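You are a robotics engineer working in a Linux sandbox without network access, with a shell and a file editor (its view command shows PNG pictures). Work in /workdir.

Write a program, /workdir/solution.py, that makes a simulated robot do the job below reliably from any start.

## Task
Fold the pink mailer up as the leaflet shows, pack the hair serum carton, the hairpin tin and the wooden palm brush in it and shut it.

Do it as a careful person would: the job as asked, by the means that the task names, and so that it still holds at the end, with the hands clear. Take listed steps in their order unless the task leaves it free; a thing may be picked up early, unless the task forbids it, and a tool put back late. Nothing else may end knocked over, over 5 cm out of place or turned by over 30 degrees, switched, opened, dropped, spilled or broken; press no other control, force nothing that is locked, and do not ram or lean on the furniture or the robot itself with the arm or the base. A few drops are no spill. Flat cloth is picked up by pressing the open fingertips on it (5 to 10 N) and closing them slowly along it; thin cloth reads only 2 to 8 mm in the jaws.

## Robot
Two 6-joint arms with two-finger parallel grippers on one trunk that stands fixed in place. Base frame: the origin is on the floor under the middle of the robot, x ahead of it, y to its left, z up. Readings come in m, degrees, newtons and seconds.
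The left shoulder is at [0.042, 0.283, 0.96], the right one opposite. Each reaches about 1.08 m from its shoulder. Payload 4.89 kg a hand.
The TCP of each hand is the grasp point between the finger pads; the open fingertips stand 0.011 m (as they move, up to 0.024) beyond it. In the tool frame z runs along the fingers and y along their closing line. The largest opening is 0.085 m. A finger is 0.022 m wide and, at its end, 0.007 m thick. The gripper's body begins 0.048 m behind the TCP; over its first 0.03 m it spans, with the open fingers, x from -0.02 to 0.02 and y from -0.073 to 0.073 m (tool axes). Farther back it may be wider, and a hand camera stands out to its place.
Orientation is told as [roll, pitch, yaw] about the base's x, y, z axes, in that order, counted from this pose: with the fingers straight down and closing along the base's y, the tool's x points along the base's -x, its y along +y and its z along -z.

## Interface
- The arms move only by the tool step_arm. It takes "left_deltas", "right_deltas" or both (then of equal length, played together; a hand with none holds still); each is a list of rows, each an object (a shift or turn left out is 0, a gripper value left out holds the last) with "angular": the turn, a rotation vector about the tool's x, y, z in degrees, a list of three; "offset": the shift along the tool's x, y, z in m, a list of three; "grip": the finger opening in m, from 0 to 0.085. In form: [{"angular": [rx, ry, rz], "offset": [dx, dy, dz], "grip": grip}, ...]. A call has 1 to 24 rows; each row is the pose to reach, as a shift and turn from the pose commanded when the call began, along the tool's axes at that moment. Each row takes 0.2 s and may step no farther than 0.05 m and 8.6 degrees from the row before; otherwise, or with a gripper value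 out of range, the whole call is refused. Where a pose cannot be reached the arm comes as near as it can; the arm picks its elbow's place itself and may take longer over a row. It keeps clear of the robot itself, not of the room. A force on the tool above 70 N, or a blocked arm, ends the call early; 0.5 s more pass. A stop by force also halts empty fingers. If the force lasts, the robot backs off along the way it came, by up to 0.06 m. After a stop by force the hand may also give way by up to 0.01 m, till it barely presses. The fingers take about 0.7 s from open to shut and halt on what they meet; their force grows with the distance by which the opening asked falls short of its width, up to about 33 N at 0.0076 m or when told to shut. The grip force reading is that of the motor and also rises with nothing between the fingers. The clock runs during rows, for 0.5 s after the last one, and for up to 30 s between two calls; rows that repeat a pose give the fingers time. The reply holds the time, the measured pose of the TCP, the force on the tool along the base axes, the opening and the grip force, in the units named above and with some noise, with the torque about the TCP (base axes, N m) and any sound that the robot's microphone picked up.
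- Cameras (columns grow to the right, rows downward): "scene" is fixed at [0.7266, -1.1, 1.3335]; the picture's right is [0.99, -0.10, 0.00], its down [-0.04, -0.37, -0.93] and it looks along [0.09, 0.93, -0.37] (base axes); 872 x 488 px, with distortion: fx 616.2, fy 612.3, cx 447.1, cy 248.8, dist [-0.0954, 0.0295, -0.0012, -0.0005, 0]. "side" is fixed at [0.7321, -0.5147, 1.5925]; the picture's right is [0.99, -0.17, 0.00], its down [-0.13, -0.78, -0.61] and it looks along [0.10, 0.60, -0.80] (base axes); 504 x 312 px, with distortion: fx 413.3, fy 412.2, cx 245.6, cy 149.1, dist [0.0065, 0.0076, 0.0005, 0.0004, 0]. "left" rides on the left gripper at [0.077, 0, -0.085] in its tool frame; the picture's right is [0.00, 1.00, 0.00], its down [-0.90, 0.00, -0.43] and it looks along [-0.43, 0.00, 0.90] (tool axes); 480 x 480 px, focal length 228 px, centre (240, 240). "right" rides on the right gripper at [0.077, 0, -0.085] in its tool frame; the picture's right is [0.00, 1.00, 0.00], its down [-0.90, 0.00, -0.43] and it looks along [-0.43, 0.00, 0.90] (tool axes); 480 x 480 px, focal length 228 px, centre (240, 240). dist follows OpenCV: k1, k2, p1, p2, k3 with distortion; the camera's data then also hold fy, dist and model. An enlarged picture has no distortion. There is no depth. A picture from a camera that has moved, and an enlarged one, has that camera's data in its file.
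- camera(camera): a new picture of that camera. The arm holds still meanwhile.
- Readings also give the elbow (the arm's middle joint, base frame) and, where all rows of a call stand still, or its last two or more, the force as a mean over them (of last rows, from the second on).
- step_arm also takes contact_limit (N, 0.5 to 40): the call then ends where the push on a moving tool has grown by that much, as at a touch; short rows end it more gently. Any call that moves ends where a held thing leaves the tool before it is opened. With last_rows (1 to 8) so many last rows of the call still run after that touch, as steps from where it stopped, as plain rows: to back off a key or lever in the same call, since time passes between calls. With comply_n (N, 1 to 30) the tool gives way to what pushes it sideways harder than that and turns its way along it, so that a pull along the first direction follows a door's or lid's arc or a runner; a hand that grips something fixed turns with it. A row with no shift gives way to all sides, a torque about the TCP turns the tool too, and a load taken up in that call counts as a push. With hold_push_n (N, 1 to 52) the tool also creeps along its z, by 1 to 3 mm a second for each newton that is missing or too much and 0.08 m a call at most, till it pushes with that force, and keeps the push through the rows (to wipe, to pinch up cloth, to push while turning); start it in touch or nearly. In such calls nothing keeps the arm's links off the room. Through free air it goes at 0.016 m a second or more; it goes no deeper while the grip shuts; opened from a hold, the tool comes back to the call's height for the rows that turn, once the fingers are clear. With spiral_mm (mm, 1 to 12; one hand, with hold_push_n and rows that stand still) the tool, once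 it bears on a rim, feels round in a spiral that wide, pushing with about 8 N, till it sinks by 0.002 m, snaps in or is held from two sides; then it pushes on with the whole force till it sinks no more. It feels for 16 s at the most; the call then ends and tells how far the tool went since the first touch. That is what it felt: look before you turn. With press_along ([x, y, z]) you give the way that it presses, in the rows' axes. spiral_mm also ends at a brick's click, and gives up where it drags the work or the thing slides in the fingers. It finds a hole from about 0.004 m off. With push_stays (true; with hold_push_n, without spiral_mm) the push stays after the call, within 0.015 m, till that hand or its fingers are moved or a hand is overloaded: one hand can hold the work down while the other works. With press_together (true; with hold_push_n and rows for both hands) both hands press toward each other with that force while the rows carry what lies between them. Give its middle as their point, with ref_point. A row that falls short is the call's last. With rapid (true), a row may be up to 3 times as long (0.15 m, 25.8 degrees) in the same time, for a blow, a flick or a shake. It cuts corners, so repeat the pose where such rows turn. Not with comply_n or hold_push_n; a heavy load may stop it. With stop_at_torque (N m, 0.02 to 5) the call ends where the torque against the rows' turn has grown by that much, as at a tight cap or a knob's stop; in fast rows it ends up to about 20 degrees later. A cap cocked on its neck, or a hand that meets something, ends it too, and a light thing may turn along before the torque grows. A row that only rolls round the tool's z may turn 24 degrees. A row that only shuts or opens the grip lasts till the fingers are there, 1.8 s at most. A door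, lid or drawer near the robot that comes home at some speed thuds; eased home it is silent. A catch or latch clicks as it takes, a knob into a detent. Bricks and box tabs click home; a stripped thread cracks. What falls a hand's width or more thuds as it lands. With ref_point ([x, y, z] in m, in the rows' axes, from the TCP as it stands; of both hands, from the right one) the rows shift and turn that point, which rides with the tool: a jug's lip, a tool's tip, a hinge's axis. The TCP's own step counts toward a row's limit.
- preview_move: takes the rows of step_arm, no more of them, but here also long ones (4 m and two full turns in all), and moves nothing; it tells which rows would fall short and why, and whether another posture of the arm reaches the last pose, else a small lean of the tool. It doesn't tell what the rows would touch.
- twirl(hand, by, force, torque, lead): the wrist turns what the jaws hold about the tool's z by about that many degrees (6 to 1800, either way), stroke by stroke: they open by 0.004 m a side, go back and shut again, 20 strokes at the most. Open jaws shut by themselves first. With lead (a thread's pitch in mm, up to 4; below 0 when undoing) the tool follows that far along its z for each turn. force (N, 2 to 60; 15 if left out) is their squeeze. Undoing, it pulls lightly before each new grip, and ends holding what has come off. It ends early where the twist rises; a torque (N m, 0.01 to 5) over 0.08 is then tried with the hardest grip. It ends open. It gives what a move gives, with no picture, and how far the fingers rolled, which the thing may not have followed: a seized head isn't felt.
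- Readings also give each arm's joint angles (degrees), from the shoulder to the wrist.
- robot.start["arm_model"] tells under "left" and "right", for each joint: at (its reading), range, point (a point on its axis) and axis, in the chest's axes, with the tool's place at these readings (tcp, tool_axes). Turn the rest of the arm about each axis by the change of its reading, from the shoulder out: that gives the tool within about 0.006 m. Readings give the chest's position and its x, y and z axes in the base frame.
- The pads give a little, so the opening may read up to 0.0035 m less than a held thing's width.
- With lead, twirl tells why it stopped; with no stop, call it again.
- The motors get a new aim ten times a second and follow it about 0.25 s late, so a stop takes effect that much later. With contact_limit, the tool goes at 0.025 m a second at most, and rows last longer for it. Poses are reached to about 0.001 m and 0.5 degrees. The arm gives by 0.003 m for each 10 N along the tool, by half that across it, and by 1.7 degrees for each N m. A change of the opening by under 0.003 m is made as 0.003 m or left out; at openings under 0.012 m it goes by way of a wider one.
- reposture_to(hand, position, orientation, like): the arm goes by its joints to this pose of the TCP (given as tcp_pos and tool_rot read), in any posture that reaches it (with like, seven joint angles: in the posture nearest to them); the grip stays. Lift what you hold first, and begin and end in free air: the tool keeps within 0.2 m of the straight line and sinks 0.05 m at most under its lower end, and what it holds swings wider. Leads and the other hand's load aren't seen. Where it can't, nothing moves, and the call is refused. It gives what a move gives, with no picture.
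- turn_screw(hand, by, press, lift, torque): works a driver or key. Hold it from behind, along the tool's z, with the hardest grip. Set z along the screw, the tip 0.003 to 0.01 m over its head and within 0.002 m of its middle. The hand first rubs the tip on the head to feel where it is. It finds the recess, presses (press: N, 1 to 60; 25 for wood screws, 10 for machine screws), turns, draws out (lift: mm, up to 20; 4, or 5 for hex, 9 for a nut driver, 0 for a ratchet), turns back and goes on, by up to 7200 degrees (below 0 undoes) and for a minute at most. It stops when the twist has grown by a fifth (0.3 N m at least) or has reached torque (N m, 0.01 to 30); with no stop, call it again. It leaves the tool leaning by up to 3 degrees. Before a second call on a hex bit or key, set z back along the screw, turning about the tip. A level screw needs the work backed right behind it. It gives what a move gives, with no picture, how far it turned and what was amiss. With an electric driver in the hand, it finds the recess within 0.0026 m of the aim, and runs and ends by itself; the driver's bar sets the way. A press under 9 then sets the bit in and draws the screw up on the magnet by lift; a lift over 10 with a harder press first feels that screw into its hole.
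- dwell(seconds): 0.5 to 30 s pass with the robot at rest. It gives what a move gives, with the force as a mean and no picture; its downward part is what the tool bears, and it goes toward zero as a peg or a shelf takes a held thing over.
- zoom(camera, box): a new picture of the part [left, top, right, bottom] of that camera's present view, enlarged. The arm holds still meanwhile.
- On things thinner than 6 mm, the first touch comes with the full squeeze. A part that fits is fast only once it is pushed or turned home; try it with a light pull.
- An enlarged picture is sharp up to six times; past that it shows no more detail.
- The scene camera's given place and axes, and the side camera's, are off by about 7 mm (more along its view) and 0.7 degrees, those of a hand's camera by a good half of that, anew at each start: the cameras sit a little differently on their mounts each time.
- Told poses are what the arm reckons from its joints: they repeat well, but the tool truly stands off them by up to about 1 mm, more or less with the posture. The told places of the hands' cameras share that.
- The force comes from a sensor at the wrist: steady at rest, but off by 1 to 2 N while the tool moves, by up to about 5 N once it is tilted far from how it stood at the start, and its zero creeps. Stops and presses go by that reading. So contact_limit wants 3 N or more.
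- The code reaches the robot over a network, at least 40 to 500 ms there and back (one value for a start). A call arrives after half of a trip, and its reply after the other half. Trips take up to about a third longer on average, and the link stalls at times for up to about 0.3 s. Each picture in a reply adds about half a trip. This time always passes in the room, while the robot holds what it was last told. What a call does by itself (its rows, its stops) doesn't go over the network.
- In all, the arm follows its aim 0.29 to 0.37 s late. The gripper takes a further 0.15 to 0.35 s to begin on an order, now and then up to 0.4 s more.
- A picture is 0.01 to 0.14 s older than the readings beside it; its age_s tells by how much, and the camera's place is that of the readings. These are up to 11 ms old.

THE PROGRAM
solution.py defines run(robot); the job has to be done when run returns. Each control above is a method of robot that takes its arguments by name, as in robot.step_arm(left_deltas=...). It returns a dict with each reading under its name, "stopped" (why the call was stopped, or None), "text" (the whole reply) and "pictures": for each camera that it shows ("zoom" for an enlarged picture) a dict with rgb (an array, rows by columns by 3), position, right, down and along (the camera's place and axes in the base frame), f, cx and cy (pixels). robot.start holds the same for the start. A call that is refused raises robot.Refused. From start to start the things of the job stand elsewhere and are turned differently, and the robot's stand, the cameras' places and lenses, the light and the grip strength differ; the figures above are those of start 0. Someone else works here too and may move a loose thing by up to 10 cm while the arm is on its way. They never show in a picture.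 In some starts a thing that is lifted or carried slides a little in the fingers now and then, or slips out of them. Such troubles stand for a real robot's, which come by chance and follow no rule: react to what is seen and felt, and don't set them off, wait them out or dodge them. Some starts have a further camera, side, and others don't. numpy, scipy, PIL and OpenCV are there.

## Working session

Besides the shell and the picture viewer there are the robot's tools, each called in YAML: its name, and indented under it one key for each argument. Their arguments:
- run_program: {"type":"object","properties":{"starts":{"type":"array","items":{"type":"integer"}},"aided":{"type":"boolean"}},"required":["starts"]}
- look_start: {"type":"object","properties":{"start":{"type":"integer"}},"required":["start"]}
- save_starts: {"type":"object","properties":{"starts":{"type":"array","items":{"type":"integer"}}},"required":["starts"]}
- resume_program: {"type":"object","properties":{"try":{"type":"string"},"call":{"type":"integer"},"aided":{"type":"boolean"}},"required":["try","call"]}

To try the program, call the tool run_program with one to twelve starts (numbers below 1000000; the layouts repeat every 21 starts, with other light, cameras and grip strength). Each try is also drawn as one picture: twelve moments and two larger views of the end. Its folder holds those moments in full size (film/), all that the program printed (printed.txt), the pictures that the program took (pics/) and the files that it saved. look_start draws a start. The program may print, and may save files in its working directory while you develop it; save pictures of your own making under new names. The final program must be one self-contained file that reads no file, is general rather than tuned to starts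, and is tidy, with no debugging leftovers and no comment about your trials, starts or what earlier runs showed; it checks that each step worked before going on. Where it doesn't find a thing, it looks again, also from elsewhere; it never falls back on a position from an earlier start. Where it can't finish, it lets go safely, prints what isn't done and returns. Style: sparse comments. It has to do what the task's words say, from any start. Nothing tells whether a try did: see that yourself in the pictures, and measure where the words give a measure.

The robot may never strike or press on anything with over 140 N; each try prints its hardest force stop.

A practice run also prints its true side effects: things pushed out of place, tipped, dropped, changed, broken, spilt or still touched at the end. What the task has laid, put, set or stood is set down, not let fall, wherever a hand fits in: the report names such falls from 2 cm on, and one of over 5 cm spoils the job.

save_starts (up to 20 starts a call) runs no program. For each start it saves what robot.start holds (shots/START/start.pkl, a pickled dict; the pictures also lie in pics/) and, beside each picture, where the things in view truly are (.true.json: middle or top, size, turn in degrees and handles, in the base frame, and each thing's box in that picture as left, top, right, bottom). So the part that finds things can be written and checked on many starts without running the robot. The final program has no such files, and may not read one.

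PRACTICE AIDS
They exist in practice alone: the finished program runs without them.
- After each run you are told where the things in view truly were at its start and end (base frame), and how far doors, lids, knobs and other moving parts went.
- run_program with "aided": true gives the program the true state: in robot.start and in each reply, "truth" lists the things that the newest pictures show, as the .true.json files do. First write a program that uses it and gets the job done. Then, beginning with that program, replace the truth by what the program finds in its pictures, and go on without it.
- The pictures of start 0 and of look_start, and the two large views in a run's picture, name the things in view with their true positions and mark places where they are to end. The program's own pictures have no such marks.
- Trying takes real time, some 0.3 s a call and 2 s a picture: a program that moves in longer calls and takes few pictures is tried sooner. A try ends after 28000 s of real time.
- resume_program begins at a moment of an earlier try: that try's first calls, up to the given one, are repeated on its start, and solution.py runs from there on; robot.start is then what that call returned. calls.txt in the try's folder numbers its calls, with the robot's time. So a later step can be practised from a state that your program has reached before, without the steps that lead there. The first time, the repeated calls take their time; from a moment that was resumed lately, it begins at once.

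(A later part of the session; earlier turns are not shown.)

run_program:
  starts: [100,101,102,103,104,105,106,107,108,109]

```text
start 100: the program ran to its end; ended at 976 s after 375 calls; force stops 0; side effects: none; picture: runs/058_start100/film.png
truly, at the start (base frame, m): pink mailer middle [0.759, 0.21, 0.741], turned -126.0 degrees; hair serum carton middle [0.819, -0.153, 0.757], turned -75.0 degrees; pink mailer inside top [0.763, 0.208, 0.743], turned -126.0 degrees; hairpin tin middle [0.739, -0.181, 0.756], turned -68.0 degrees; wooden palm brush middle [0.899, -0.125, 0.757], turned -65.0 degrees; goods board middle [0.819, -0.153, 0.744], turned -71.0 degrees; pink mailer front wall middle [0.69, 0.261, 0.741], turned to 0.0 degrees (shut 90.0, open 0.0); hair towel middle [0.989, -0.393, 0.758], its own corners [[0.944, -0.27, 0.744], [1.063, -0.308, 0.743], [1.13, -0.418, 0.743], [0.932, -0.479, 0.743]], 34% lying open; pink mailer right front ear middle [0.622, 0.165, 0.741], turned to -0.0 degrees (shut 90.0, open 0.0); pink mailer left front ear middle [0.76, 0.355, 0.741], turned to -0.0 degrees (shut 90.0, open 0.0); pink mailer right outer wall middle [0.681, 0.103, 0.741], turned to -0.0 degrees (shut 90.0, open 0.0); pink mailer right wall top middle [0.659, 0.072, 0.741], turned to -0.0 degrees (shut 90.0, open 0.0); pink mailer left outer wall middle [0.837, 0.318, 0.741], turned to -0.0 degrees (shut 90.0, open 0.0); pink mailer right lid wing middle [0.831, 0.02, 0.741], turned to 0.0 degrees (shut 90.0, open 0.0); pink mailer right inner wall middle [0.637, 0.042, 0.741], turned to -0.0 degrees (shut 90.0, open 0.0); pink mailer left wall top middle [0.859, 0.349, 0.741], turned to -0.0 degrees (shut 90.0,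 open 0.0)
truly, at the end (base frame, m): pink mailer middle [0.728, 0.1, 0.741], turned -90.0 degrees; hair serum carton middle [0.729, 0.099, 0.752], turned -90.0 degrees; pink mailer inside top [0.732, 0.1, 0.743], turned -90.0 degrees; hairpin tin middle [0.728, 0.101, 0.769], turned -90.0 degrees; wooden palm brush middle [0.727, 0.101, 0.786], turned -91.0 degrees; pink mailer left wall top middle [0.729, 0.195, 0.81], turned to 91.9 degrees (shut 90.0, open 0.0); pink mailer left front ear middle [0.7, 0.195, 0.775], turned to 89.5 degrees (shut 90.0, open 0.0); pink mailer left outer wall middle [0.729, 0.198, 0.776], turned to 89.6 degrees (shut 90.0, open 0.0); pink mailer left inner wall middle [0.729, 0.191, 0.777], turned to 87.5 degrees (shut 90.0, open 0.0); pink mailer left lid wing middle [0.731, 0.185, 0.784], turned to 94.9 degrees (shut 90.0, open 0.0); pink mailer left back ear middle [0.757, 0.195, 0.774], turned to 89.5 degrees (shut 90.0, open 0.0); pink mailer right wall top middle [0.728, 0.005, 0.811], turned to 89.7 degrees (shut 90.0, open 0.0); pink mailer right front ear middle [0.699, 0.005, 0.775], turned to 89.5 degrees (shut 90.0, open 0.0); pink mailer front wall middle [0.677, 0.1, 0.776], turned to 89.4 degrees (shut 90.0, open 0.0); pink mailer tuck flap middle [0.68, 0.1, 0.777], turned to 89.0 degrees (shut 90.0, open 0.0); goods board middle [0.819, -0.153, 0.744], turned -71.0 degrees
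truly, parts that move: pink mailer front wall turns from 90 (shut) to 0 (open) degrees: 0 at the start, 0 to 154.9 on the way, 89.4 at the end; pink mailer right front ear turns from 90 (shut) to 0 (open) degrees: -0 at the start, -57.9 to 160.7 on the way, 89.5 at the end; pink mailer left front ear turns from 90 (shut) to 0 (open) degrees: -0 at the start, -57.9 to 158.9 on the way, 89.5 at the end; pink mailer right outer wall turns from 90 (shut) to 0 (open) degrees: -0 at the start, -0.6 to 90.5 on the way, 89.6 at the end; pink mailer right wall top turns from 90 (shut) to 0 (open) degrees: -0 at the start, -0.1 to 94.8 on the way, 89.7 at the end; pink mailer left outer wall turns from 90 (shut) to 0 (open) degrees: -0 at the start, -0.1 to 90.4 on the way, 89.6 at the end; pink mailer right lid wing turns from 90 (shut) to 0 (open) degrees: 0 at the start, 0 to 159.6 on the way, 94.6 at the end; pink mailer right inner wall turns from 90 (shut) to 0 (open) degrees: -0 at the start, -0 to 134.3 on the way, 89.7 at the end
The mailer is folded, packed and shut.

start 101: the program ran to its end; ended at 840 s after 378 calls; force stops 0; side effects: none; picture: runs/058_start101/film.png
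truly, at the start (base frame, m): pink mailer middle [0.739, 0.134, 0.741], turned -67.0 degrees; hair serum carton middle [0.781, -0.174, 0.757], turned -86.0 degrees; pink mailer inside top [0.743, 0.136, 0.743], turned -67.0 degrees; hairpin tin middle [0.697, -0.186, 0.756], turned -79.0 degrees; wooden palm brush middle [0.865, -0.162, 0.757], turned -76.0 degrees; pink mailer left front ear middle [0.616, 0.21, 0.741], turned to -0.0 degrees (shut 90.0, open 0.0); pink mailer front wall middle [0.66, 0.101, 0.741], turned to -0.0 degrees (shut 90.0, open 0.0); pink mailer left outer wall middle [0.688, 0.257, 0.741], turned to -0.0 degrees (shut 90.0, open 0.0); pink mailer left wall top middle [0.673, 0.291, 0.741], turned to -0.0 degrees (shut 90.0, open 0.0); pink mailer left inner wall middle [0.659, 0.325, 0.741], turned to -0.0 degrees (shut 90.0, open 0.0); pink mailer left back ear middle [0.772, 0.275, 0.741], turned to 0.0 degrees (shut 90.0, open 0.0); goods board middle [0.781, -0.174, 0.744], turned -82.0 degrees; pink mailer right front ear middle [0.707, -0.007, 0.741], turned to -0.0 degrees (shut 90.0, open 0.0); pink mailer back wall middle [0.819, 0.167, 0.741], turned to -0.0 degrees (shut 90.0, open 0.0); hair towel middle [0.989, -0.393, 0.758], its own corners [[0.944, -0.27, 0.744], [1.063, -0.308, 0.743], [1.13, -0.418, 0.743], [0.932, -0.479, 0.743]], 34% lying open; pink mailer right outer wall middle [0.791, 0.011, 0.741], turned to -0.0 degrees (shut 90.0, open 0.0)
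truly, at the end (base frame, m): pink mailer middle [0.729, 0.098, 0.741], turned -91.0 degrees; hair serum carton middle [0.731, 0.098, 0.752], turned -91.0 degrees; pink mailer inside top [0.733, 0.098, 0.743], turned -91.0 degrees; hairpin tin middle [0.729, 0.1, 0.769], turned -91.0 degrees; wooden palm brush middle [0.726, 0.099, 0.786], turned -88.0 degrees; pink mailer left wall top middle [0.73, 0.193, 0.81], turned to 91.6 degrees (shut 90.0, open 0.0); pink mailer left front ear middle [0.701, 0.193, 0.775], turned to 89.4 degrees (shut 90.0, open 0.0); pink mailer left outer wall middle [0.731, 0.197, 0.776], turned to 89.6 degrees (shut 90.0, open 0.0); pink mailer left lid wing middle [0.732, 0.183, 0.784], turned to 93.8 degrees (shut 90.0, open 0.0); pink mailer left inner wall middle [0.73, 0.189, 0.777], turned to 87.8 degrees (shut 90.0, open 0.0); goods board middle [0.781, -0.174, 0.744], turned -82.0 degrees; pink mailer left back ear middle [0.759, 0.193, 0.774], turned to 89.5 degrees (shut 90.0, open 0.0); pink mailer right wall top middle [0.728, 0.003, 0.81], turned to 90.7 degrees (shut 90.0, open 0.0); pink mailer right front ear middle [0.699, 0.003, 0.775], turned to 89.4 degrees (shut 90.0, open 0.0); pink mailer front wall middle [0.677, 0.099, 0.776], turned to 89.3 degrees (shut 90.0, open 0.0); pink mailer tuck flap middle [0.68, 0.099, 0.777], turned to 89.4 degrees (shut 90.0, open 0.0)
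truly, parts that move: pink mailer left front ear turns from 90 (shut) to 0 (open) degrees: -0 at the start, -56.2 to 159.4 on the way, 89.4 at the end; pink mailer front wall turns from 90 (shut) to 0 (open) degrees: -0 at the start, -0 to 154.4 on the way, 89.3 at the end; pink mailer left outer wall turns from 90 (shut) to 0 (open) degrees: -0 at the start, -0.1 to 90.4 on the way, 89.6 at the end; pink mailer left wall top turns from 90 (shut) to 0 (open) degrees: -0 at the start, -0 to 94.6 on the way, 91.6 at the end; pink mailer left inner wall turns from 90 (shut) to 0 (open) degrees: -0 at the start, -0 to 129.8 on the way, 87.8 at the end; pink mailer left back ear turns from 90 (shut) to 0 (open) degrees: 0 at the start, -55.7 to 149.6 on the way, 89.5 at the end; pink mailer right front ear turns from 90 (shut) to 0 (open) degrees: -0 at the start, -56.2 to 159.7 on the way, 89.4 at the end; pink mailer back wall turns from 90 (shut) to 0 (open) degrees: -0 at the start, -0 to 154.3 on the way, 91 at the end
The mailer is folded, packed and shut.

start 102: the program ran to its end; ended at 867 s after 377 calls; force stops 0; side effects: none; picture: runs/058_start102/film.png
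truly, at the start (base frame, m): pink mailer middle [0.739, 0.191, 0.741], turned -100.0 degrees; hair serum carton middle [0.812, -0.169, 0.757], turned -94.0 degrees; pink mailer inside top [0.743, 0.19, 0.743], turned -100.0 degrees; hairpin tin middle [0.727, -0.169, 0.756], turned -87.0 degrees; wooden palm brush middle [0.897, -0.168, 0.757], turned -84.0 degrees; pink mailer front wall middle [0.654, 0.205, 0.741], turned to -0.0 degrees (shut 90.0, open 0.0); pink mailer right front ear middle [0.635, 0.089, 0.741], turned to -0.0 degrees (shut 90.0, open 0.0); pink mailer left front ear middle [0.676, 0.321, 0.741], turned to -0.0 degrees (shut 90.0, open 0.0); goods board middle [0.812, -0.169, 0.744], turned -90.0 degrees; pink mailer right inner wall middle [0.703, -0.014, 0.741], turned to -0.0 degrees (shut 90.0, open 0.0); pink mailer right outer wall middle [0.716, 0.06, 0.741], turned to -0.0 degrees (shut 90.0, open 0.0); pink mailer left outer wall middle [0.761, 0.322, 0.741], turned to -0.0 degrees (shut 90.0, open 0.0); pink mailer right wall top middle [0.71, 0.022, 0.741], turned to -0.0 degrees (shut 90.0, open 0.0); pink mailer left wall top middle [0.768, 0.359, 0.741], turned to -0.0 degrees (shut 90.0, open 0.0); pink mailer back wall middle [0.824, 0.176, 0.741], turned to -0.0 degrees (shut 90.0, open 0.0); pink mailer right back ear middle [0.802, 0.06, 0.741], turned to 0.0 degrees (shut 90.0, open 0.0)
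truly, at the end (base frame, m): pink mailer middle [0.731, 0.098, 0.741], turned -90.0 degrees; hair serum carton middle [0.732, 0.098, 0.752], turned -90.0 degrees; pink mailer inside top [0.735, 0.098, 0.743], turned -90.0 degrees; hairpin tin middle [0.731, 0.1, 0.769], turned -90.0 degrees; wooden palm brush middle [0.729, 0.1, 0.786], turned -89.0 degrees; pink mailer left wall top middle [0.73, 0.193, 0.81], turned to 90.6 degrees (shut 90.0, open 0.0); pink mailer left front ear middle [0.701, 0.193, 0.775], turned to 89.4 degrees (shut 90.0, open 0.0); pink mailer left outer wall middle [0.73, 0.196, 0.776], turned to 89.6 degrees (shut 90.0, open 0.0); pink mailer left inner wall middle [0.73, 0.189, 0.777], turned to 88.8 degrees (shut 90.0, open 0.0); pink mailer left lid wing middle [0.732, 0.183, 0.784], turned to 94.1 degrees (shut 90.0, open 0.0); pink mailer left back ear middle [0.758, 0.193, 0.774], turned to 89.5 degrees (shut 90.0, open 0.0); pink mailer right wall top middle [0.731, 0.003, 0.811], turned to 89.6 degrees (shut 90.0, open 0.0); goods board middle [0.812, -0.169, 0.744], turned -90.0 degrees; pink mailer right front ear middle [0.702, 0.003, 0.775], turned to 89.4 degrees (shut 90.0, open 0.0); pink mailer front wall middle [0.679, 0.098, 0.776], turned to 89.3 degrees (shut 90.0, open 0.0); pink mailer tuck flap middle [0.682, 0.098, 0.777], turned to 89.1 degrees (shut 90.0, open 0.0)
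truly, parts that move: pink mailer front wall turns from 90 (shut) to 0 (open) degrees: -0 at the start, -0 to 152.3 on the way, 89.3 at the end; pink mailer right front ear turns from 90 (shut) to 0 (open) degrees: -0 at the start, -48.6 to 160.1 on the way, 89.4 at the end; pink mailer left front ear turns from 90 (shut) to 0 (open) degrees: -0 at the start, -48.6 to 158 on the way, 89.4 at the end; pink mailer right inner wall turns from 90 (shut) to 0 (open) degrees: -0 at the start, -0 to 132.4 on the way, 89.9 at the end; pink mailer right outer wall turns from 90 (shut) to 0 (open) degrees: -0 at the start, -0.6 to 90.4 on the way, 89.6 at the end; pink mailer left outer wall turns from 90 (shut) to 0 (open) degrees: -0 at the start, -0.1 to 90.4 on the way, 89.6 at the end; pink mailer right wall top turns from 90 (shut) to 0 (open) degrees: -0 at the start, -0 to 94.6 on the way, 89.6 at the end; pink mailer left wall top turns from 90 (shut) to 0 (open) degrees: -0 at the start, -0.1 to 94.6 on the way, 90.6 at the end
The mailer is folded, packed and shut.

start 103: the program ran to its end; ended at 1034 s after 470 calls; force stops 0; side effects: none; picture: runs/058_start103/film.png
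truly, at the start (base frame, m): pink mailer middle [0.757, 0.189, 0.741], turned -93.0 degrees; hair serum carton middle [0.81, -0.157, 0.757], turned -100.0 degrees; pink mailer inside top [0.761, 0.189, 0.743], turned -93.0 degrees; hairpin tin middle [0.726, -0.148, 0.756], turned -93.0 degrees; wooden palm brush middle [0.895, -0.165, 0.757], turned -90.0 degrees; pink mailer front wall middle [0.671, 0.193, 0.741], turned to 0.0 degrees (shut 90.0, open 0.0); pink mailer right front ear middle [0.666, 0.076, 0.741], turned to -0.0 degrees (shut 90.0, open 0.0); pink mailer left front ear middle [0.678, 0.311, 0.741], turned to -0.0 degrees (shut 90.0, open 0.0); goods board middle [0.81, -0.157, 0.744], turned -96.0 degrees; pink mailer right outer wall middle [0.75, 0.056, 0.741], turned to -0.0 degrees (shut 90.0, open 0.0); pink mailer left outer wall middle [0.764, 0.322, 0.741], turned to -0.0 degrees (shut 90.0, open 0.0); pink mailer right wall top middle [0.748, 0.018, 0.741], turned to -0.0 degrees (shut 90.0, open 0.0); pink mailer left wall top middle [0.766, 0.359, 0.741], turned to -0.0 degrees (shut 90.0, open 0.0); pink mailer right inner wall middle [0.746, -0.019, 0.741], turned to -0.0 degrees (shut 90.0, open 0.0); hair towel middle [0.989, -0.393, 0.758], its own corners [[0.944, -0.27, 0.744], [1.063, -0.308, 0.743], [1.13, -0.418, 0.743], [0.932, -0.479, 0.743]], 34% lying open; pink mailer back wall middle [0.843, 0.184, 0.741], turned to -0.0 degrees (shut 90.0, open 0.0)
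truly, at the end (base frame, m): pink mailer middle [0.732, 0.098, 0.741], turned -90.0 degrees; hair serum carton middle [0.733, 0.096, 0.752], turned -89.0 degrees; pink mailer inside top [0.736, 0.098, 0.743], turned -90.0 degrees; hairpin tin middle [0.732, 0.099, 0.769], turned -90.0 degrees; wooden palm brush middle [0.73, 0.099, 0.786], turned -90.0 degrees; pink mailer left wall top middle [0.732, 0.193, 0.81], turned to 91.0 degrees (shut 90.0, open 0.0); pink mailer left front ear middle [0.703, 0.193, 0.775], turned to 89.4 degrees (shut 90.0, open 0.0); pink mailer left outer wall middle [0.732, 0.196, 0.776], turned to 89.6 degrees (shut 90.0, open 0.0); pink mailer left lid wing middle [0.733, 0.183, 0.785], turned to 93.7 degrees (shut 90.0, open 0.0); pink mailer left inner wall middle [0.732, 0.189, 0.777], turned to 88.4 degrees (shut 90.0, open 0.0); pink mailer left back ear middle [0.76, 0.193, 0.774], turned to 89.5 degrees (shut 90.0, open 0.0); pink mailer right wall top middle [0.732, 0.003, 0.811], turned to 89.8 degrees (shut 90.0, open 0.0); goods board middle [0.81, -0.157, 0.744], turned -96.0 degrees; pink mailer right front ear middle [0.702, 0.003, 0.775], turned to 89.4 degrees (shut 90.0, open 0.0); pink mailer tuck flap middle [0.683, 0.098, 0.778], turned to 90.1 degrees (shut 90.0, open 0.0); pink mailer front wall middle [0.68, 0.098, 0.776], turned to 89.3 degrees (shut 90.0, open 0.0)
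truly, parts that move: pink mailer front wall turns from 90 (shut) to 0 (open) degrees: 0 at the start, 0 to 153.9 on the way, 89.3 at the end; pink mailer right front ear turns from 90 (shut) to 0 (open) degrees: -0 at the start, -54.7 to 161.2 on the way, 89.4 at the end; pink mailer left front ear turns from 90 (shut) to 0 (open) degrees: -0 at the start, -54.7 to 158.1 on the way, 89.4 at the end; pink mailer right outer wall turns from 90 (shut) to 0 (open) degrees: -0 at the start, -0.6 to 90.5 on the way, 89.6 at the end; pink mailer left outer wall turns from 90 (shut) to 0 (open) degrees: -0 at the start, -0.1 to 90.4 on the way, 89.6 at the end; pink mailer right wall top turns from 90 (shut) to 0 (open) degrees: -0 at the start, -0 to 94.9 on the way, 89.8 at the end; pink mailer left wall top turns from 90 (shut) to 0 (open) degrees: -0 at the start, -0 to 94.8 on the way, 91 at the end; pink mailer right inner wall turns from 90 (shut) to 0 (open) degrees: -0 at the start, -0 to 131.8 on the way, 89.6 at the end
Setback: the front fold stands at 0 degrees
Setback: the front fold stands at 1 degrees
The mailer is folded, packed and shut.

start 104: the program ran to its end; ended at 883 s after 409 calls; force stops 0; side effects: none; picture: runs/058_start104/film.png
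truly, at the start (base frame, m): pink mailer middle [0.759, 0.14, 0.741], turned -98.0 degrees; hair serum carton middle [0.827, -0.168, 0.757], turned -80.0 degrees; pink mailer inside top [0.763, 0.14, 0.743], turned -98.0 degrees; hairpin tin middle [0.744, -0.188, 0.756], turned -73.0 degrees; wooden palm brush middle [0.91, -0.148, 0.757], turned -70.0 degrees; pink mailer front wall middle [0.674, 0.152, 0.741], turned to 0.0 degrees (shut 90.0, open 0.0); pink mailer left front ear middle [0.691, 0.269, 0.741], turned to -0.0 degrees (shut 90.0, open 0.0); pink mailer right front ear middle [0.659, 0.036, 0.741], turned to -0.0 degrees (shut 90.0, open 0.0); pink mailer left outer wall middle [0.777, 0.272, 0.741], turned to -0.0 degrees (shut 90.0, open 0.0); pink mailer left wall top middle [0.782, 0.31, 0.741], turned to -0.0 degrees (shut 90.0, open 0.0); goods board middle [0.827, -0.168, 0.744], turned -76.0 degrees; pink mailer left inner wall middle [0.787, 0.346, 0.741], turned to -0.0 degrees (shut 90.0, open 0.0); pink mailer right outer wall middle [0.741, 0.009, 0.741], turned to -0.0 degrees (shut 90.0, open 0.0); pink mailer right inner wall middle [0.73, -0.065, 0.741], turned to -0.0 degrees (shut 90.0, open 0.0); pink mailer right wall top middle [0.735, -0.029, 0.741], turned to -0.0 degrees (shut 90.0, open 0.0); pink mailer back wall middle [0.844, 0.129, 0.741], turned to -0.0 degrees (shut 90.0, open 0.0)
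truly, at the end (base frame, m): pink mailer middle [0.73, 0.101, 0.741], turned -91.0 degrees; hair serum carton middle [0.732, 0.097, 0.752], turned -91.0 degrees; pink mailer inside top [0.734, 0.101, 0.743], turned -91.0 degrees; hairpin tin middle [0.73, 0.1, 0.769], turned -91.0 degrees; wooden palm brush middle [0.73, 0.101, 0.786], turned -90.0 degrees; pink mailer left wall top middle [0.731, 0.196, 0.81], turned to 94.9 degrees (shut 90.0, open 0.0); pink mailer left front ear middle [0.702, 0.196, 0.775], turned to 89.5 degrees (shut 90.0, open 0.0); pink mailer left outer wall middle [0.731, 0.199, 0.776], turned to 89.6 degrees (shut 90.0, open 0.0); pink mailer left lid wing middle [0.732, 0.186, 0.785], turned to 93.9 degrees (shut 90.0, open 0.0); pink mailer left inner wall middle [0.731, 0.193, 0.776], turned to 85.4 degrees (shut 90.0, open 0.0); pink mailer left back ear middle [0.759, 0.196, 0.774], turned to 89.5 degrees (shut 90.0, open 0.0); pink mailer right wall top middle [0.729, 0.006, 0.81], turned to 90.7 degrees (shut 90.0, open 0.0); pink mailer tuck flap middle [0.681, 0.102, 0.779], turned to 90.3 degrees (shut 90.0, open 0.0); pink mailer front wall middle [0.678, 0.102, 0.776], turned to 89.3 degrees (shut 90.0, open 0.0); pink mailer right front ear middle [0.7, 0.006, 0.775], turned to 89.4 degrees (shut 90.0, open 0.0); pink mailer lid middle [0.731, 0.101, 0.81], turned to 89.3 degrees (shut 90.0, open 0.0)
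truly, parts that move: pink mailer front wall turns from 90 (shut) to 0 (open) degrees: 0 at the start, 0 to 150.1 on the way, 89.3 at the end; pink mailer left front ear turns from 90 (shut) to 0 (open) degrees: -0 at the start, -40.4 to 158.9 on the way, 89.5 at the end; pink mailer right front ear turns from 90 (shut) to 0 (open) degrees: -0 at the start, -40.4 to 156.2 on the way, 89.4 at the end; pink mailer left outer wall turns from 90 (shut) to 0 (open) degrees: -0 at the start, -0.1 to 90.4 on the way, 89.6 at the end; pink mailer left wall top turns from 90 (shut) to 0 (open) degrees: -0 at the start, -0 to 94.9 on the way, 94.9 at the end; pink mailer left inner wall turns from 90 (shut) to 0 (open) degrees: -0 at the start, -0 to 132.5 on the way, 85.4 at the end; pink mailer right outer wall turns from 90 (shut) to 0 (open) degrees: -0 at the start, -0.6 to 90.5 on the way, 89.6 at the end; pink mailer right inner wall turns from 90 (shut) to 0 (open) degrees: -0 at the start, -0 to 128.2 on the way, 88.7 at the end
Setback: the right arm stopped: stopped in row 5 (right hand): the held thing left the tool; the commanded pose is now the measured one
The mailer is folded, packed and shut.

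start 105: the program ran to its end; ended at 1094 s after 410 calls; force stops 0; side effects: none; picture: runs/058_start105/film.png
truly, at the start (base frame, m): pink mailer middle [0.761, 0.191, 0.741], turned -102.0 degrees; hair serum carton middle [0.81, -0.163, 0.757], turned -104.0 degrees; pink mailer inside top [0.765, 0.19, 0.743], turned -102.0 degrees; hairpin tin middle [0.726, -0.148, 0.756], turned -97.0 degrees; wooden palm brush middle [0.894, -0.178, 0.757], turned -94.0 degrees; pink mailer front wall middle [0.677, 0.209, 0.741], turned to 0.0 degrees (shut 90.0, open 0.0); pink mailer left front ear middle [0.703, 0.324, 0.741], turned to -0.0 degrees (shut 90.0, open 0.0); pink mailer right front ear middle [0.654, 0.093, 0.741], turned to -0.0 degrees (shut 90.0, open 0.0); pink mailer left outer wall middle [0.788, 0.321, 0.741], turned to -0.0 degrees (shut 90.0, open 0.0); pink mailer left wall top middle [0.796, 0.358, 0.741], turned to -0.0 degrees (shut 90.0, open 0.0); pink mailer left inner wall middle [0.804, 0.395, 0.741], turned to -0.0 degrees (shut 90.0, open 0.0); pink mailer right outer wall middle [0.734, 0.061, 0.741], turned to -0.0 degrees (shut 90.0, open 0.0); pink mailer left back ear middle [0.868, 0.289, 0.741], turned to 0.0 degrees (shut 90.0, open 0.0); pink mailer back wall middle [0.846, 0.174, 0.741], turned to -0.0 degrees (shut 90.0, open 0.0); pink mailer right wall top middle [0.726, 0.024, 0.741], turned to -0.0 degrees (shut 90.0, open 0.0); pink mailer right inner wall middle [0.719, -0.012, 0.741], turned to -0.0 degrees (shut 90.0, open 0.0)
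truly, at the end (base frame, m): pink mailer middle [0.73, 0.1, 0.741], turned -90.0 degrees; hair serum carton middle [0.731, 0.098, 0.752], turned -90.0 degrees; pink mailer inside top [0.734, 0.1, 0.743], turned -90.0 degrees; hairpin tin middle [0.73, 0.101, 0.769], turned -90.0 degrees; wooden palm brush middle [0.726, 0.101, 0.786], turned -91.0 degrees; pink mailer left wall top middle [0.731, 0.195, 0.81], turned to 93.6 degrees (shut 90.0, open 0.0); pink mailer left front ear middle [0.702, 0.195, 0.775], turned to 89.5 degrees (shut 90.0, open 0.0); pink mailer left outer wall middle [0.731, 0.198, 0.776], turned to 89.6 degrees (shut 90.0, open 0.0); pink mailer left inner wall middle [0.731, 0.191, 0.776], turned to 85.8 degrees (shut 90.0, open 0.0); pink mailer left lid wing middle [0.732, 0.184, 0.784], turned to 95.8 degrees (shut 90.0, open 0.0); pink mailer left back ear middle [0.759, 0.195, 0.774], turned to 89.5 degrees (shut 90.0, open 0.0); pink mailer right wall top middle [0.73, 0.004, 0.811], turned to 89.3 degrees (shut 90.0, open 0.0); goods board middle [0.81, -0.163, 0.744], turned -100.0 degrees; pink mailer right front ear middle [0.701, 0.005, 0.775], turned to 89.5 degrees (shut 90.0, open 0.0); pink mailer front wall middle [0.678, 0.1, 0.776], turned to 89.4 degrees (shut 90.0, open 0.0); pink mailer tuck flap middle [0.681, 0.1, 0.776], turned to 88.9 degrees (shut 90.0, open 0.0)
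truly, parts that move: pink mailer front wall turns from 90 (shut) to 0 (open) degrees: 0 at the start, 0 to 155 on the way, 89.4 at the end; pink mailer left front ear turns from 90 (shut) to 0 (open) degrees: -0 at the start, -58 to 155.3 on the way, 89.5 at the end; pink mailer right front ear turns from 90 (shut) to 0 (open) degrees: -0 at the start, -58 to 159.6 on the way, 89.5 at the end; pink mailer left outer wall turns from 90 (shut) to 0 (open) degrees: -0 at the start, -0 to 90.4 on the way, 89.6 at the end; pink mailer left wall top turns from 90 (shut) to 0 (open) degrees: -0 at the start, -0.1 to 94.9 on the way, 93.6 at the end; pink mailer left inner wall turns from 90 (shut) to 0 (open) degrees: -0 at the start, -0.1 to 133.8 on the way, 85.8 at the end; pink mailer right outer wall turns from 90 (shut) to 0 (open) degrees: -0 at the start, -0.6 to 90.5 on the way, 89.6 at the end; pink mailer left back ear turns from 90 (shut) to 0 (open) degrees: 0 at the start, -54.9 to 151.9 on the way, 89.5 at the end
The mailer is folded, packed and shut.

start 106: the program ran to its end; ended at 834 s after 386 calls; force stops 0; side effects: none; picture: runs/058_start106/film.png
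truly, at the start (base frame, m): pink mailer middle [0.749, 0.179, 0.741], turned -100.0 degrees; hair serum carton middle [0.823, -0.19, 0.757], turned -95.0 degrees; pink mailer inside top [0.753, 0.179, 0.743], turned -100.0 degrees; hairpin tin middle [0.738, -0.189, 0.756], turned -88.0 degrees; wooden palm brush middle [0.908, -0.192, 0.757], turned -85.0 degrees; pink mailer front wall middle [0.665, 0.194, 0.741], turned to 0.0 degrees (shut 90.0, open 0.0); pink mailer right front ear middle [0.646, 0.078, 0.741], turned to -0.0 degrees (shut 90.0, open 0.0); pink mailer left front ear middle [0.686, 0.31, 0.741], turned to -0.0 degrees (shut 90.0, open 0.0); goods board middle [0.823, -0.19, 0.744], turned -91.0 degrees; pink mailer right outer wall middle [0.726, 0.048, 0.741], turned to -0.0 degrees (shut 90.0, open 0.0); pink mailer left outer wall middle [0.772, 0.31, 0.741], turned to -0.0 degrees (shut 90.0, open 0.0); pink mailer right wall top middle [0.72, 0.011, 0.741], turned to -0.0 degrees (shut 90.0, open 0.0); pink mailer left wall top middle [0.778, 0.348, 0.741], turned to -0.0 degrees (shut 90.0, open 0.0); pink mailer back wall middle [0.834, 0.165, 0.741], turned to -0.0 degrees (shut 90.0, open 0.0); pink mailer right inner wall middle [0.714, -0.025, 0.741], turned to -0.0 degrees (shut 90.0, open 0.0); pink mailer left inner wall middle [0.784, 0.384, 0.741], turned to -0.0 degrees (shut 90.0, open 0.0)
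truly, at the end (base frame, m): pink mailer middle [0.73, 0.099, 0.741], turned -90.0 degrees; hair serum carton middle [0.731, 0.097, 0.752], turned -90.0 degrees; pink mailer inside top [0.734, 0.099, 0.743], turned -90.0 degrees; hairpin tin middle [0.73, 0.099, 0.769], turned -90.0 degrees; wooden palm brush middle [0.727, 0.098, 0.786], turned -90.0 degrees; pink mailer left wall top middle [0.73, 0.194, 0.81], turned to 91.8 degrees (shut 90.0, open 0.0); pink mailer left front ear middle [0.701, 0.194, 0.775], turned to 89.4 degrees (shut 90.0, open 0.0); pink mailer left outer wall middle [0.73, 0.197, 0.776], turned to 89.6 degrees (shut 90.0, open 0.0); pink mailer left inner wall middle [0.73, 0.19, 0.777], turned to 87.6 degrees (shut 90.0, open 0.0); pink mailer left lid wing middle [0.731, 0.182, 0.784], turned to 97.3 degrees (shut 90.0, open 0.0); pink mailer left back ear middle [0.758, 0.194, 0.774], turned to 89.5 degrees (shut 90.0, open 0.0); pink mailer right wall top middle [0.73, 0.003, 0.81], turned to 90.6 degrees (shut 90.0, open 0.0); pink mailer right front ear middle [0.701, 0.004, 0.775], turned to 89.4 degrees (shut 90.0, open 0.0); goods board middle [0.823, -0.19, 0.744], turned -91.0 degrees; pink mailer front wall middle [0.678, 0.099, 0.776], turned to 89.3 degrees (shut 90.0, open 0.0); pink mailer tuck flap middle [0.681, 0.099, 0.777], turned to 89.3 degrees (shut 90.0, open 0.0)
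truly, parts that move: pink mailer front wall turns from 90 (shut) to 0 (open) degrees: 0 at the start, 0 to 152.6 on the way, 89.3 at the end; pink mailer right front ear turns from 90 (shut) to 0 (open) degrees: -0 at the start, -49.7 to 158.8 on the way, 89.4 at the end; pink mailer left front ear turns from 90 (shut) to 0 (open) degrees: -0 at the start, -49.7 to 156 on the way, 89.4 at the end; pink mailer right outer wall turns from 90 (shut) to 0 (open) degrees: -0 at the start, -0.6 to 90.4 on the way, 89.6 at the end; pink mailer left outer wall turns from 90 (shut) to 0 (open) degrees: -0 at the start, -0.1 to 90.4 on the way, 89.6 at the end; pink mailer right wall top turns from 90 (shut) to 0 (open) degrees: -0 at the start, -0 to 94.8 on the way, 90.6 at the end; pink mailer left wall top turns from 90 (shut) to 0 (open) degrees: -0 at the start, -0 to 94.8 on the way, 91.8 at the end; pink mailer back wall turns from 90 (shut) to 0 (open) degrees: -0 at the start, -0 to 151.2 on the way, 91 at the end
The mailer is folded, packed and shut.

start 107: the program ran to its end; ended at 955 s after 403 calls; force stops 0; side effects: none; picture: runs/058_start107/film.png
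truly, at the start (base frame, m): pink mailer middle [0.767, 0.19, 0.741], turned -104.0 degrees; hair serum carton middle [0.826, -0.162, 0.757], turned -101.0 degrees; pink mailer inside top [0.771, 0.189, 0.743], turned -104.0 degrees; hairpin tin middle [0.742, -0.152, 0.756], turned -94.0 degrees; wooden palm brush middle [0.911, -0.172, 0.757], turned -91.0 degrees; pink mailer front wall middle [0.684, 0.212, 0.741], turned to 0.0 degrees (shut 90.0, open 0.0); pink mailer right front ear middle [0.656, 0.097, 0.741], turned to -0.0 degrees (shut 90.0, open 0.0); pink mailer left front ear middle [0.715, 0.325, 0.741], turned to -0.0 degrees (shut 90.0, open 0.0); pink mailer right outer wall middle [0.734, 0.061, 0.741], turned to -0.0 degrees (shut 90.0, open 0.0); pink mailer left outer wall middle [0.801, 0.319, 0.741], turned to -0.0 degrees (shut 90.0, open 0.0); pink mailer right wall top middle [0.725, 0.025, 0.741], turned to -0.0 degrees (shut 90.0, open 0.0); pink mailer left wall top middle [0.81, 0.356, 0.741], turned to -0.0 degrees (shut 90.0, open 0.0); goods board middle [0.826, -0.162, 0.744], turned -97.0 degrees; pink mailer back wall middle [0.851, 0.169, 0.741], turned to -0.0 degrees (shut 90.0, open 0.0); pink mailer right inner wall middle [0.716, -0.011, 0.741], turned to -0.0 degrees (shut 90.0, open 0.0); pink mailer left inner wall middle [0.819, 0.391, 0.741], turned to -0.0 degrees (shut 90.0, open 0.0)
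truly, at the end (base frame, m): pink mailer middle [0.731, 0.1, 0.741], turned -91.0 degrees; hair serum carton middle [0.732, 0.098, 0.752], turned -90.0 degrees; pink mailer inside top [0.735, 0.1, 0.743], turned -91.0 degrees; hairpin tin middle [0.731, 0.1, 0.769], turned -91.0 degrees; wooden palm brush middle [0.729, 0.101, 0.786], turned -92.0 degrees; pink mailer left wall top middle [0.732, 0.195, 0.81], turned to 94.8 degrees (shut 90.0, open 0.0); pink mailer left front ear middle [0.703, 0.195, 0.775], turned to 89.5 degrees (shut 90.0, open 0.0); pink mailer left outer wall middle [0.732, 0.198, 0.776], turned to 89.6 degrees (shut 90.0, open 0.0); pink mailer left inner wall middle [0.732, 0.192, 0.776], turned to 85.3 degrees (shut 90.0, open 0.0); pink mailer left lid wing middle [0.733, 0.184, 0.785], turned to 96.8 degrees (shut 90.0, open 0.0); pink mailer left back ear middle [0.76, 0.195, 0.774], turned to 89.5 degrees (shut 90.0, open 0.0); pink mailer right wall top middle [0.73, 0.005, 0.811], turned to 90.3 degrees (shut 90.0, open 0.0); pink mailer right front ear middle [0.701, 0.005, 0.775], turned to 89.4 degrees (shut 90.0, open 0.0); pink mailer tuck flap middle [0.682, 0.1, 0.778], turned to 90.1 degrees (shut 90.0, open 0.0); pink mailer front wall middle [0.679, 0.1, 0.776], turned to 89.3 degrees (shut 90.0, open 0.0); pink mailer lid middle [0.732, 0.1, 0.81], turned to 89.5 degrees (shut 90.0, open 0.0)
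truly, parts that move: pink mailer front wall turns from 90 (shut) to 0 (open) degrees: 0 at the start, 0 to 148.9 on the way, 89.3 at the end; pink mailer right front ear turns from 90 (shut) to 0 (open) degrees: -0 at the start, -35.1 to 160.1 on the way, 89.4 at the end; pink mailer left front ear turns from 90 (shut) to 0 (open) degrees: -0 at the start, -35.1 to 160.2 on the way, 89.5 at the end; pink mailer right outer wall turns from 90 (shut) to 0 (open) degrees: -0 at the start, -0.6 to 90.4 on the way, 89.6 at the end; pink mailer left outer wall turns from 90 (shut) to 0 (open) degrees: -0 at the start, -0.3 to 90.4 on the way, 89.6 at the end; pink mailer right wall top turns from 90 (shut) to 0 (open) degrees: -0 at the start, -0 to 94.8 on the way, 90.3 at the end; pink mailer left wall top turns from 90 (shut) to 0 (open) degrees: -0 at the start, -0.1 to 94.9 on the way, 94.8 at the end; pink mailer back wall turns from 90 (shut) to 0 (open) degrees: -0 at the start, -0 to 151.4 on the way, 91 at the end
The mailer is folded, packed and shut.

start 108: the program ran to its end; ended at 908 s after 390 calls; force stops 0; side effects: none; picture: runs/058_start108/film.png
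truly, at the start (base frame, m): pink mailer middle [0.777, 0.216, 0.741], turned -96.0 degrees; hair serum carton middle [0.814, -0.171, 0.757], turned -100.0 degrees; pink mailer inside top [0.781, 0.216, 0.743], turned -96.0 degrees; hairpin tin middle [0.729, -0.163, 0.756], turned -93.0 degrees; wooden palm brush middle [0.899, -0.18, 0.757], turned -90.0 degrees; pink mailer left front ear middle [0.705, 0.342, 0.741], turned to -0.0 degrees (shut 90.0, open 0.0); pink mailer front wall middle [0.692, 0.225, 0.741], turned to 0.0 degrees (shut 90.0, open 0.0); pink mailer left outer wall middle [0.79, 0.349, 0.741], turned to -0.0 degrees (shut 90.0, open 0.0); pink mailer left wall top middle [0.794, 0.386, 0.741], turned to -0.0 degrees (shut 90.0, open 0.0); pink mailer left inner wall middle [0.798, 0.423, 0.741], turned to -0.0 degrees (shut 90.0, open 0.0); pink mailer right front ear middle [0.681, 0.108, 0.741], turned to -0.0 degrees (shut 90.0, open 0.0); goods board middle [0.814, -0.171, 0.744], turned -96.0 degrees; pink mailer left back ear middle [0.873, 0.325, 0.741], turned to 0.0 degrees (shut 90.0, open 0.0); pink mailer back wall middle [0.863, 0.208, 0.741], turned to -0.0 degrees (shut 90.0, open 0.0); pink mailer right outer wall middle [0.764, 0.084, 0.741], turned to -0.0 degrees (shut 90.0, open 0.0); pink mailer right inner wall middle [0.757, 0.01, 0.741], turned to -0.0 degrees (shut 90.0, open 0.0)
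truly, at the end (base frame, m): pink mailer middle [0.73, 0.098, 0.741], turned -90.0 degrees; hair serum carton middle [0.731, 0.096, 0.752], turned -89.0 degrees; pink mailer inside top [0.734, 0.098, 0.743], turned -90.0 degrees; hairpin tin middle [0.729, 0.099, 0.769], turned -90.0 degrees; wooden palm brush middle [0.727, 0.098, 0.786], turned -91.0 degrees; pink mailer left wall top middle [0.73, 0.193, 0.81], turned to 91.4 degrees (shut 90.0, open 0.0); pink mailer left front ear middle [0.701, 0.193, 0.775], turned to 89.5 degrees (shut 90.0, open 0.0); pink mailer left outer wall middle [0.73, 0.196, 0.776], turned to 89.6 degrees (shut 90.0, open 0.0); pink mailer left lid wing middle [0.731, 0.183, 0.784], turned to 94.0 degrees (shut 90.0, open 0.0); pink mailer left inner wall middle [0.73, 0.189, 0.777], turned to 88.0 degrees (shut 90.0, open 0.0); pink mailer left back ear middle [0.758, 0.193, 0.774], turned to 89.5 degrees (shut 90.0, open 0.0); pink mailer right wall top middle [0.73, 0.003, 0.811], turned to 89.7 degrees (shut 90.0, open 0.0); goods board middle [0.814, -0.171, 0.744], turned -96.0 degrees; pink mailer right front ear middle [0.701, 0.003, 0.775], turned to 89.4 degrees (shut 90.0, open 0.0); pink mailer front wall middle [0.678, 0.098, 0.776], turned to 89.3 degrees (shut 90.0, open 0.0); pink mailer tuck flap middle [0.681, 0.098, 0.778], turned to 89.7 degrees (shut 90.0, open 0.0)
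truly, parts that move: pink mailer left front ear turns from 90 (shut) to 0 (open) degrees: -0 at the start, -46.4 to 162.1 on the way, 89.5 at the end; pink mailer front wall turns from 90 (shut) to 0 (open) degrees: 0 at the start, 0 to 151.7 on the way, 89.3 at the end; pink mailer left outer wall turns from 90 (shut) to 0 (open) degrees: -0 at the start, -0.1 to 90.4 on the way, 89.6 at the end; pink mailer left wall top turns from 90 (shut) to 0 (open) degrees: -0 at the start, -0.4 to 94.8 on the way, 91.4 at the end; pink mailer left inner wall turns from 90 (shut) to 0 (open) degrees: -0 at the start, -0 to 131.1 on the way, 88 at the end; pink mailer right front ear turns from 90 (shut) to 0 (open) degrees: -0 at the start, -46.4 to 159 on the way, 89.4 at the end; pink mailer left back ear turns from 90 (shut) to 0 (open) degrees: 0 at the start, -54.8 to 150 on the way, 89.5 at the end; pink mailer back wall turns from 90 (shut) to 0 (open) degrees: -0 at the start, -0 to 154 on the way, 91 at the end
The mailer is folded, packed and shut.

start 109: the program ran to its end; ended at 634 s after 286 calls; force stops 0; side effects: none; picture: runs/058_start109/film.png
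truly, at the start (base frame, m): pink mailer middle [0.782, 0.177, 0.741], turned -71.0 degrees; hair serum carton middle [0.843, -0.167, 0.757], turned -105.0 degrees; pink mailer inside top [0.786, 0.179, 0.743], turned -71.0 degrees; hairpin tin middle [0.76, -0.151, 0.756], turned -98.0 degrees; wooden palm brush middle [0.927, -0.184, 0.757], turned -95.0 degrees; pink mailer left front ear middle [0.664, 0.261, 0.741], turned to -0.0 degrees (shut 90.0, open 0.0); pink mailer left outer wall middle [0.739, 0.303, 0.741], turned to -0.0 degrees (shut 90.0, open 0.0); pink mailer front wall middle [0.701, 0.149, 0.741], turned to 0.0 degrees (shut 90.0, open 0.0); pink mailer left wall top middle [0.726, 0.339, 0.741], turned to -0.0 degrees (shut 90.0, open 0.0); pink mailer left inner wall middle [0.714, 0.374, 0.741], turned to -0.0 degrees (shut 90.0, open 0.0); pink mailer left back ear middle [0.824, 0.316, 0.741], turned to 0.0 degrees (shut 90.0, open 0.0); pink mailer back wall middle [0.863, 0.205, 0.741], turned to -0.0 degrees (shut 90.0, open 0.0); goods board middle [0.843, -0.167, 0.744], turned -101.0 degrees; pink mailer right front ear middle [0.74, 0.039, 0.741], turned to -0.0 degrees (shut 90.0, open 0.0); pink mailer right outer wall middle [0.825, 0.051, 0.741], turned to -0.0 degrees (shut 90.0, open 0.0); pink mailer left lid wing middle [0.906, 0.339, 0.741], turned to 0.0 degrees (shut 90.0, open 0.0)
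truly, at the end (base frame, m): pink mailer middle [0.713, 0.12, 0.741], turned -82.0 degrees; hair serum carton middle [0.713, 0.119, 0.752], turned -82.0 degrees; pink mailer inside top [0.717, 0.121, 0.743], turned -82.0 degrees; hairpin tin middle [0.712, 0.121, 0.769], turned -83.0 degrees; wooden palm brush middle [0.925, -0.185, 0.757], turned -100.0 degrees; pink mailer left wall top middle [0.7, 0.215, 0.81], turned to 92.6 degrees (shut 90.0, open 0.0); pink mailer left front ear middle [0.672, 0.211, 0.774], turned to 89.5 degrees (shut 90.0, open 0.0); pink mailer left lid wing middle [0.779, 0.242, 0.85], turned to 0.1 degrees (shut 90.0, open 0.0); pink mailer left outer wall middle [0.7, 0.218, 0.776], turned to 89.6 degrees (shut 90.0, open 0.0); pink mailer left inner wall middle [0.701, 0.211, 0.777], turned to 86.8 degrees (shut 90.0, open 0.0); pink mailer left back ear middle [0.729, 0.218, 0.775], turned to 89.4 degrees (shut 90.0, open 0.0); pink mailer front wall middle [0.662, 0.114, 0.776], turned to 90.1 degrees (shut 90.0, open 0.0); pink mailer lid middle [0.794, 0.131, 0.851], turned to -35.7 degrees (shut 90.0, open 0.0); pink mailer right wall top middle [0.725, 0.026, 0.811], turned to 85.0 degrees (shut 90.0, open 0.0)
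truly, parts that move: pink mailer left front ear turns from 90 (shut) to 0 (open) degrees: -0 at the start, -49.8 to 160.3 on the way, 89.5 at the end; pink mailer left outer wall turns from 90 (shut) to 0 (open) degrees: -0 at the start, -0 to 90.4 on the way, 89.6 at the end; pink mailer front wall turns from 90 (shut) to 0 (open) degrees: 0 at the start, 0 to 152.6 on the way, 90.1 at the end; pink mailer left wall top turns from 90 (shut) to 0 (open) degrees: -0 at the start, -0 to 94.5 on the way, 92.6 at the end; pink mailer left inner wall turns from 90 (shut) to 0 (open) degrees: -0 at the start, -0 to 135.1 on the way, 86.8 at the end; pink mailer left back ear turns from 90 (shut) to 0 (open) degrees: 0 at the start, -50.8 to 147.5 on the way, 89.4 at the end; pink mailer back wall turns from 90 (shut) to 0 (open) degrees: -0 at the start, -0 to 152.9 on the way, 89 at the end; pink mailer right front ear turns from 90 (shut) to 0 (open) degrees: -0 at the start, -49.8 to 159 on the way, 89.5 at the end
Setback: the right arm fell short
Setback: the right arm fell short
Setback: the right arm fell short
Setback: the right arm stopped: stopped in row 4 (right hand): the held thing left the tool; the commanded pose is now the measured one
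Setback: the right arm fell short
Gave up (the right arm fell short). Not done: packing the brush, the left wing, the tuck, the right wing, shutting the lid
```

View /workdir/runs/058_start109/film.png

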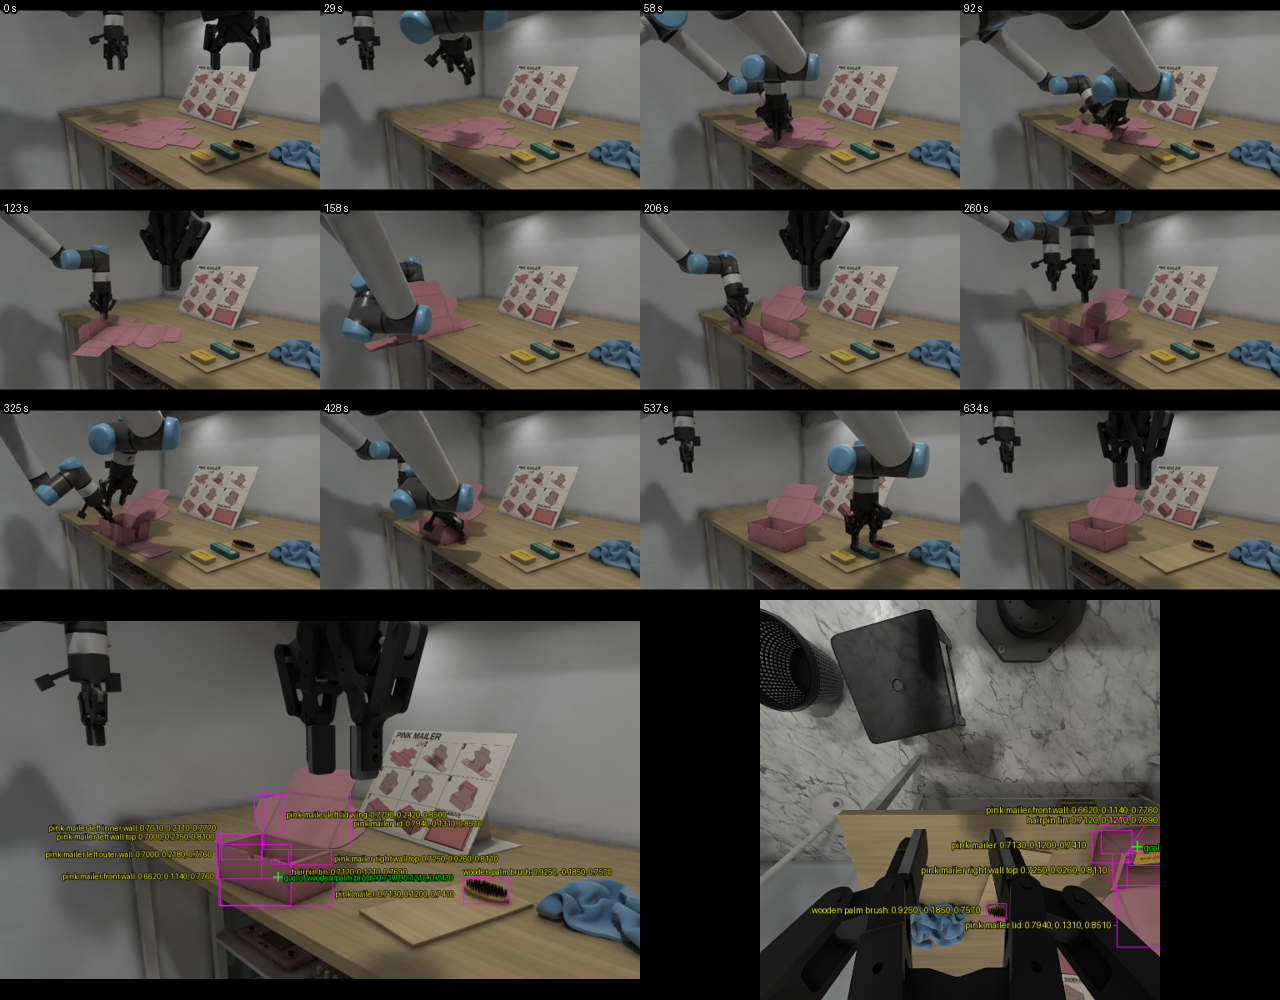

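```bash
cd /workdir; ls runs/058_start109 runs/058_start109/pics | head -80; tail -75 runs/058_start109/calls.txt | cut -c1-220
```

```text
runs/058_start109:
calls.txt
film
film.png
pics
printed.txt
solution.py

runs/058_start109/pics:
000_left.json
000_left.png
000_right.json
000_right.png
000_scene.json
000_scene.png
000_side.json
000_side.png
004_zoom.json
004_zoom.png
006_zoom.json
006_zoom.png
009_zoom.json
009_zoom.png
011_zoom.json
011_zoom.png
015_zoom.json
015_zoom.png
018_zoom.json
018_zoom.png
020_zoom.json
020_zoom.png
023_zoom.json
023_zoom.png
028_zoom.json
028_zoom.png
032_zoom.json
032_zoom.png
057_zoom.json
057_zoom.png
060_zoom.json
060_zoom.png
062_zoom.json
062_zoom.png
074_zoom.json
074_zoom.png
076_zoom.json
076_zoom.png
079_zoom.json
079_zoom.png
098_zoom.json
098_zoom.png
101_zoom.json
101_zoom.png
103_zoom.json
103_zoom.png
110_zoom.json
110_zoom.png
112_zoom.json
112_zoom.png
126_zoom.json
126_zoom.png
128_zoom.json
128_zoom.png
136_zoom.json
136_zoom.png
151_zoom.json
151_zoom.png
153_zoom.json
153_zoom.png
157_zoom.json
157_zoom.png
169_zoom.json
169_zoom.png
171_zoom.json
171_zoom.png
216_zoom.json
216_zoom.png
218_zoom.json
218_zoom.png
261_zoom.json
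212 495.6 s step_arm
213 497.1 s step_arm
214 498.5 s step_arm
215 500.0 s step_arm
216 501.6 s step_arm
217 505.2 s step_arm
218 507.9 s step_arm
219 511.1 s step_arm
220 511.4 s zoom
221 513.6 s step_arm
222 513.8 s zoom
223 515.1 s step_arm
224 517.8 s step_arm
225 519.6 s step_arm
226 523.3 s step_arm
227 525.4 s step_arm
228 525.6 s zoom
229 527.8 s step_arm
230 528.0 s zoom
231 531.9 s step_arm
232 532.2 s zoom
233 534.4 s step_arm
234 534.6 s zoom
235 536.5 s step_arm
236 539.6 s step_arm
237 541.5 s step_arm
238 541.7 s zoom
239 545.2 s step_arm
240 547.1 s step_arm
241 552.7 s step_arm
242 553.8 s step_arm
243 554.0 s zoom
244 558.3 s step_arm
245 560.9 s step_arm
246 563.2 s step_arm
247 565.4 s step_arm
248 567.4 s step_arm
249 567.7 s zoom
250 569.4 s step_arm
251 571.6 s step_arm
252 571.9 s zoom
253 573.9 s step_arm
254 574.2 s zoom
255 576.1 s step_arm
256 579.2 s step_arm
257 580.9 s step_arm
258 581.1 s zoom
259 584.3 s step_arm
260 586.1 s step_arm
261 590.8 s step_arm
262 591.0 s zoom
263 594.2 s step_arm
264 596.9 s step_arm
265 599.1 s step_arm
266 601.1 s step_arm
267 602.6 s step_arm
268 602.8 s zoom
269 604.9 s step_arm
270 607.1 s step_arm
271 607.4 s zoom
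272 609.6 s step_arm
273 609.9 s zoom
274 611.8 s step_arm
275 615.0 s step_arm
276 616.4 s step_arm
277 616.7 s zoom
278 619.6 s step_arm
279 621.5 s step_arm
280 623.3 s step_arm
281 624.6 s step_arm
282 625.6 s step_arm
283 627.0 s step_arm
284 628.5 s step_arm
285 630.2 s step_arm
286 633.9 s step_arm
```

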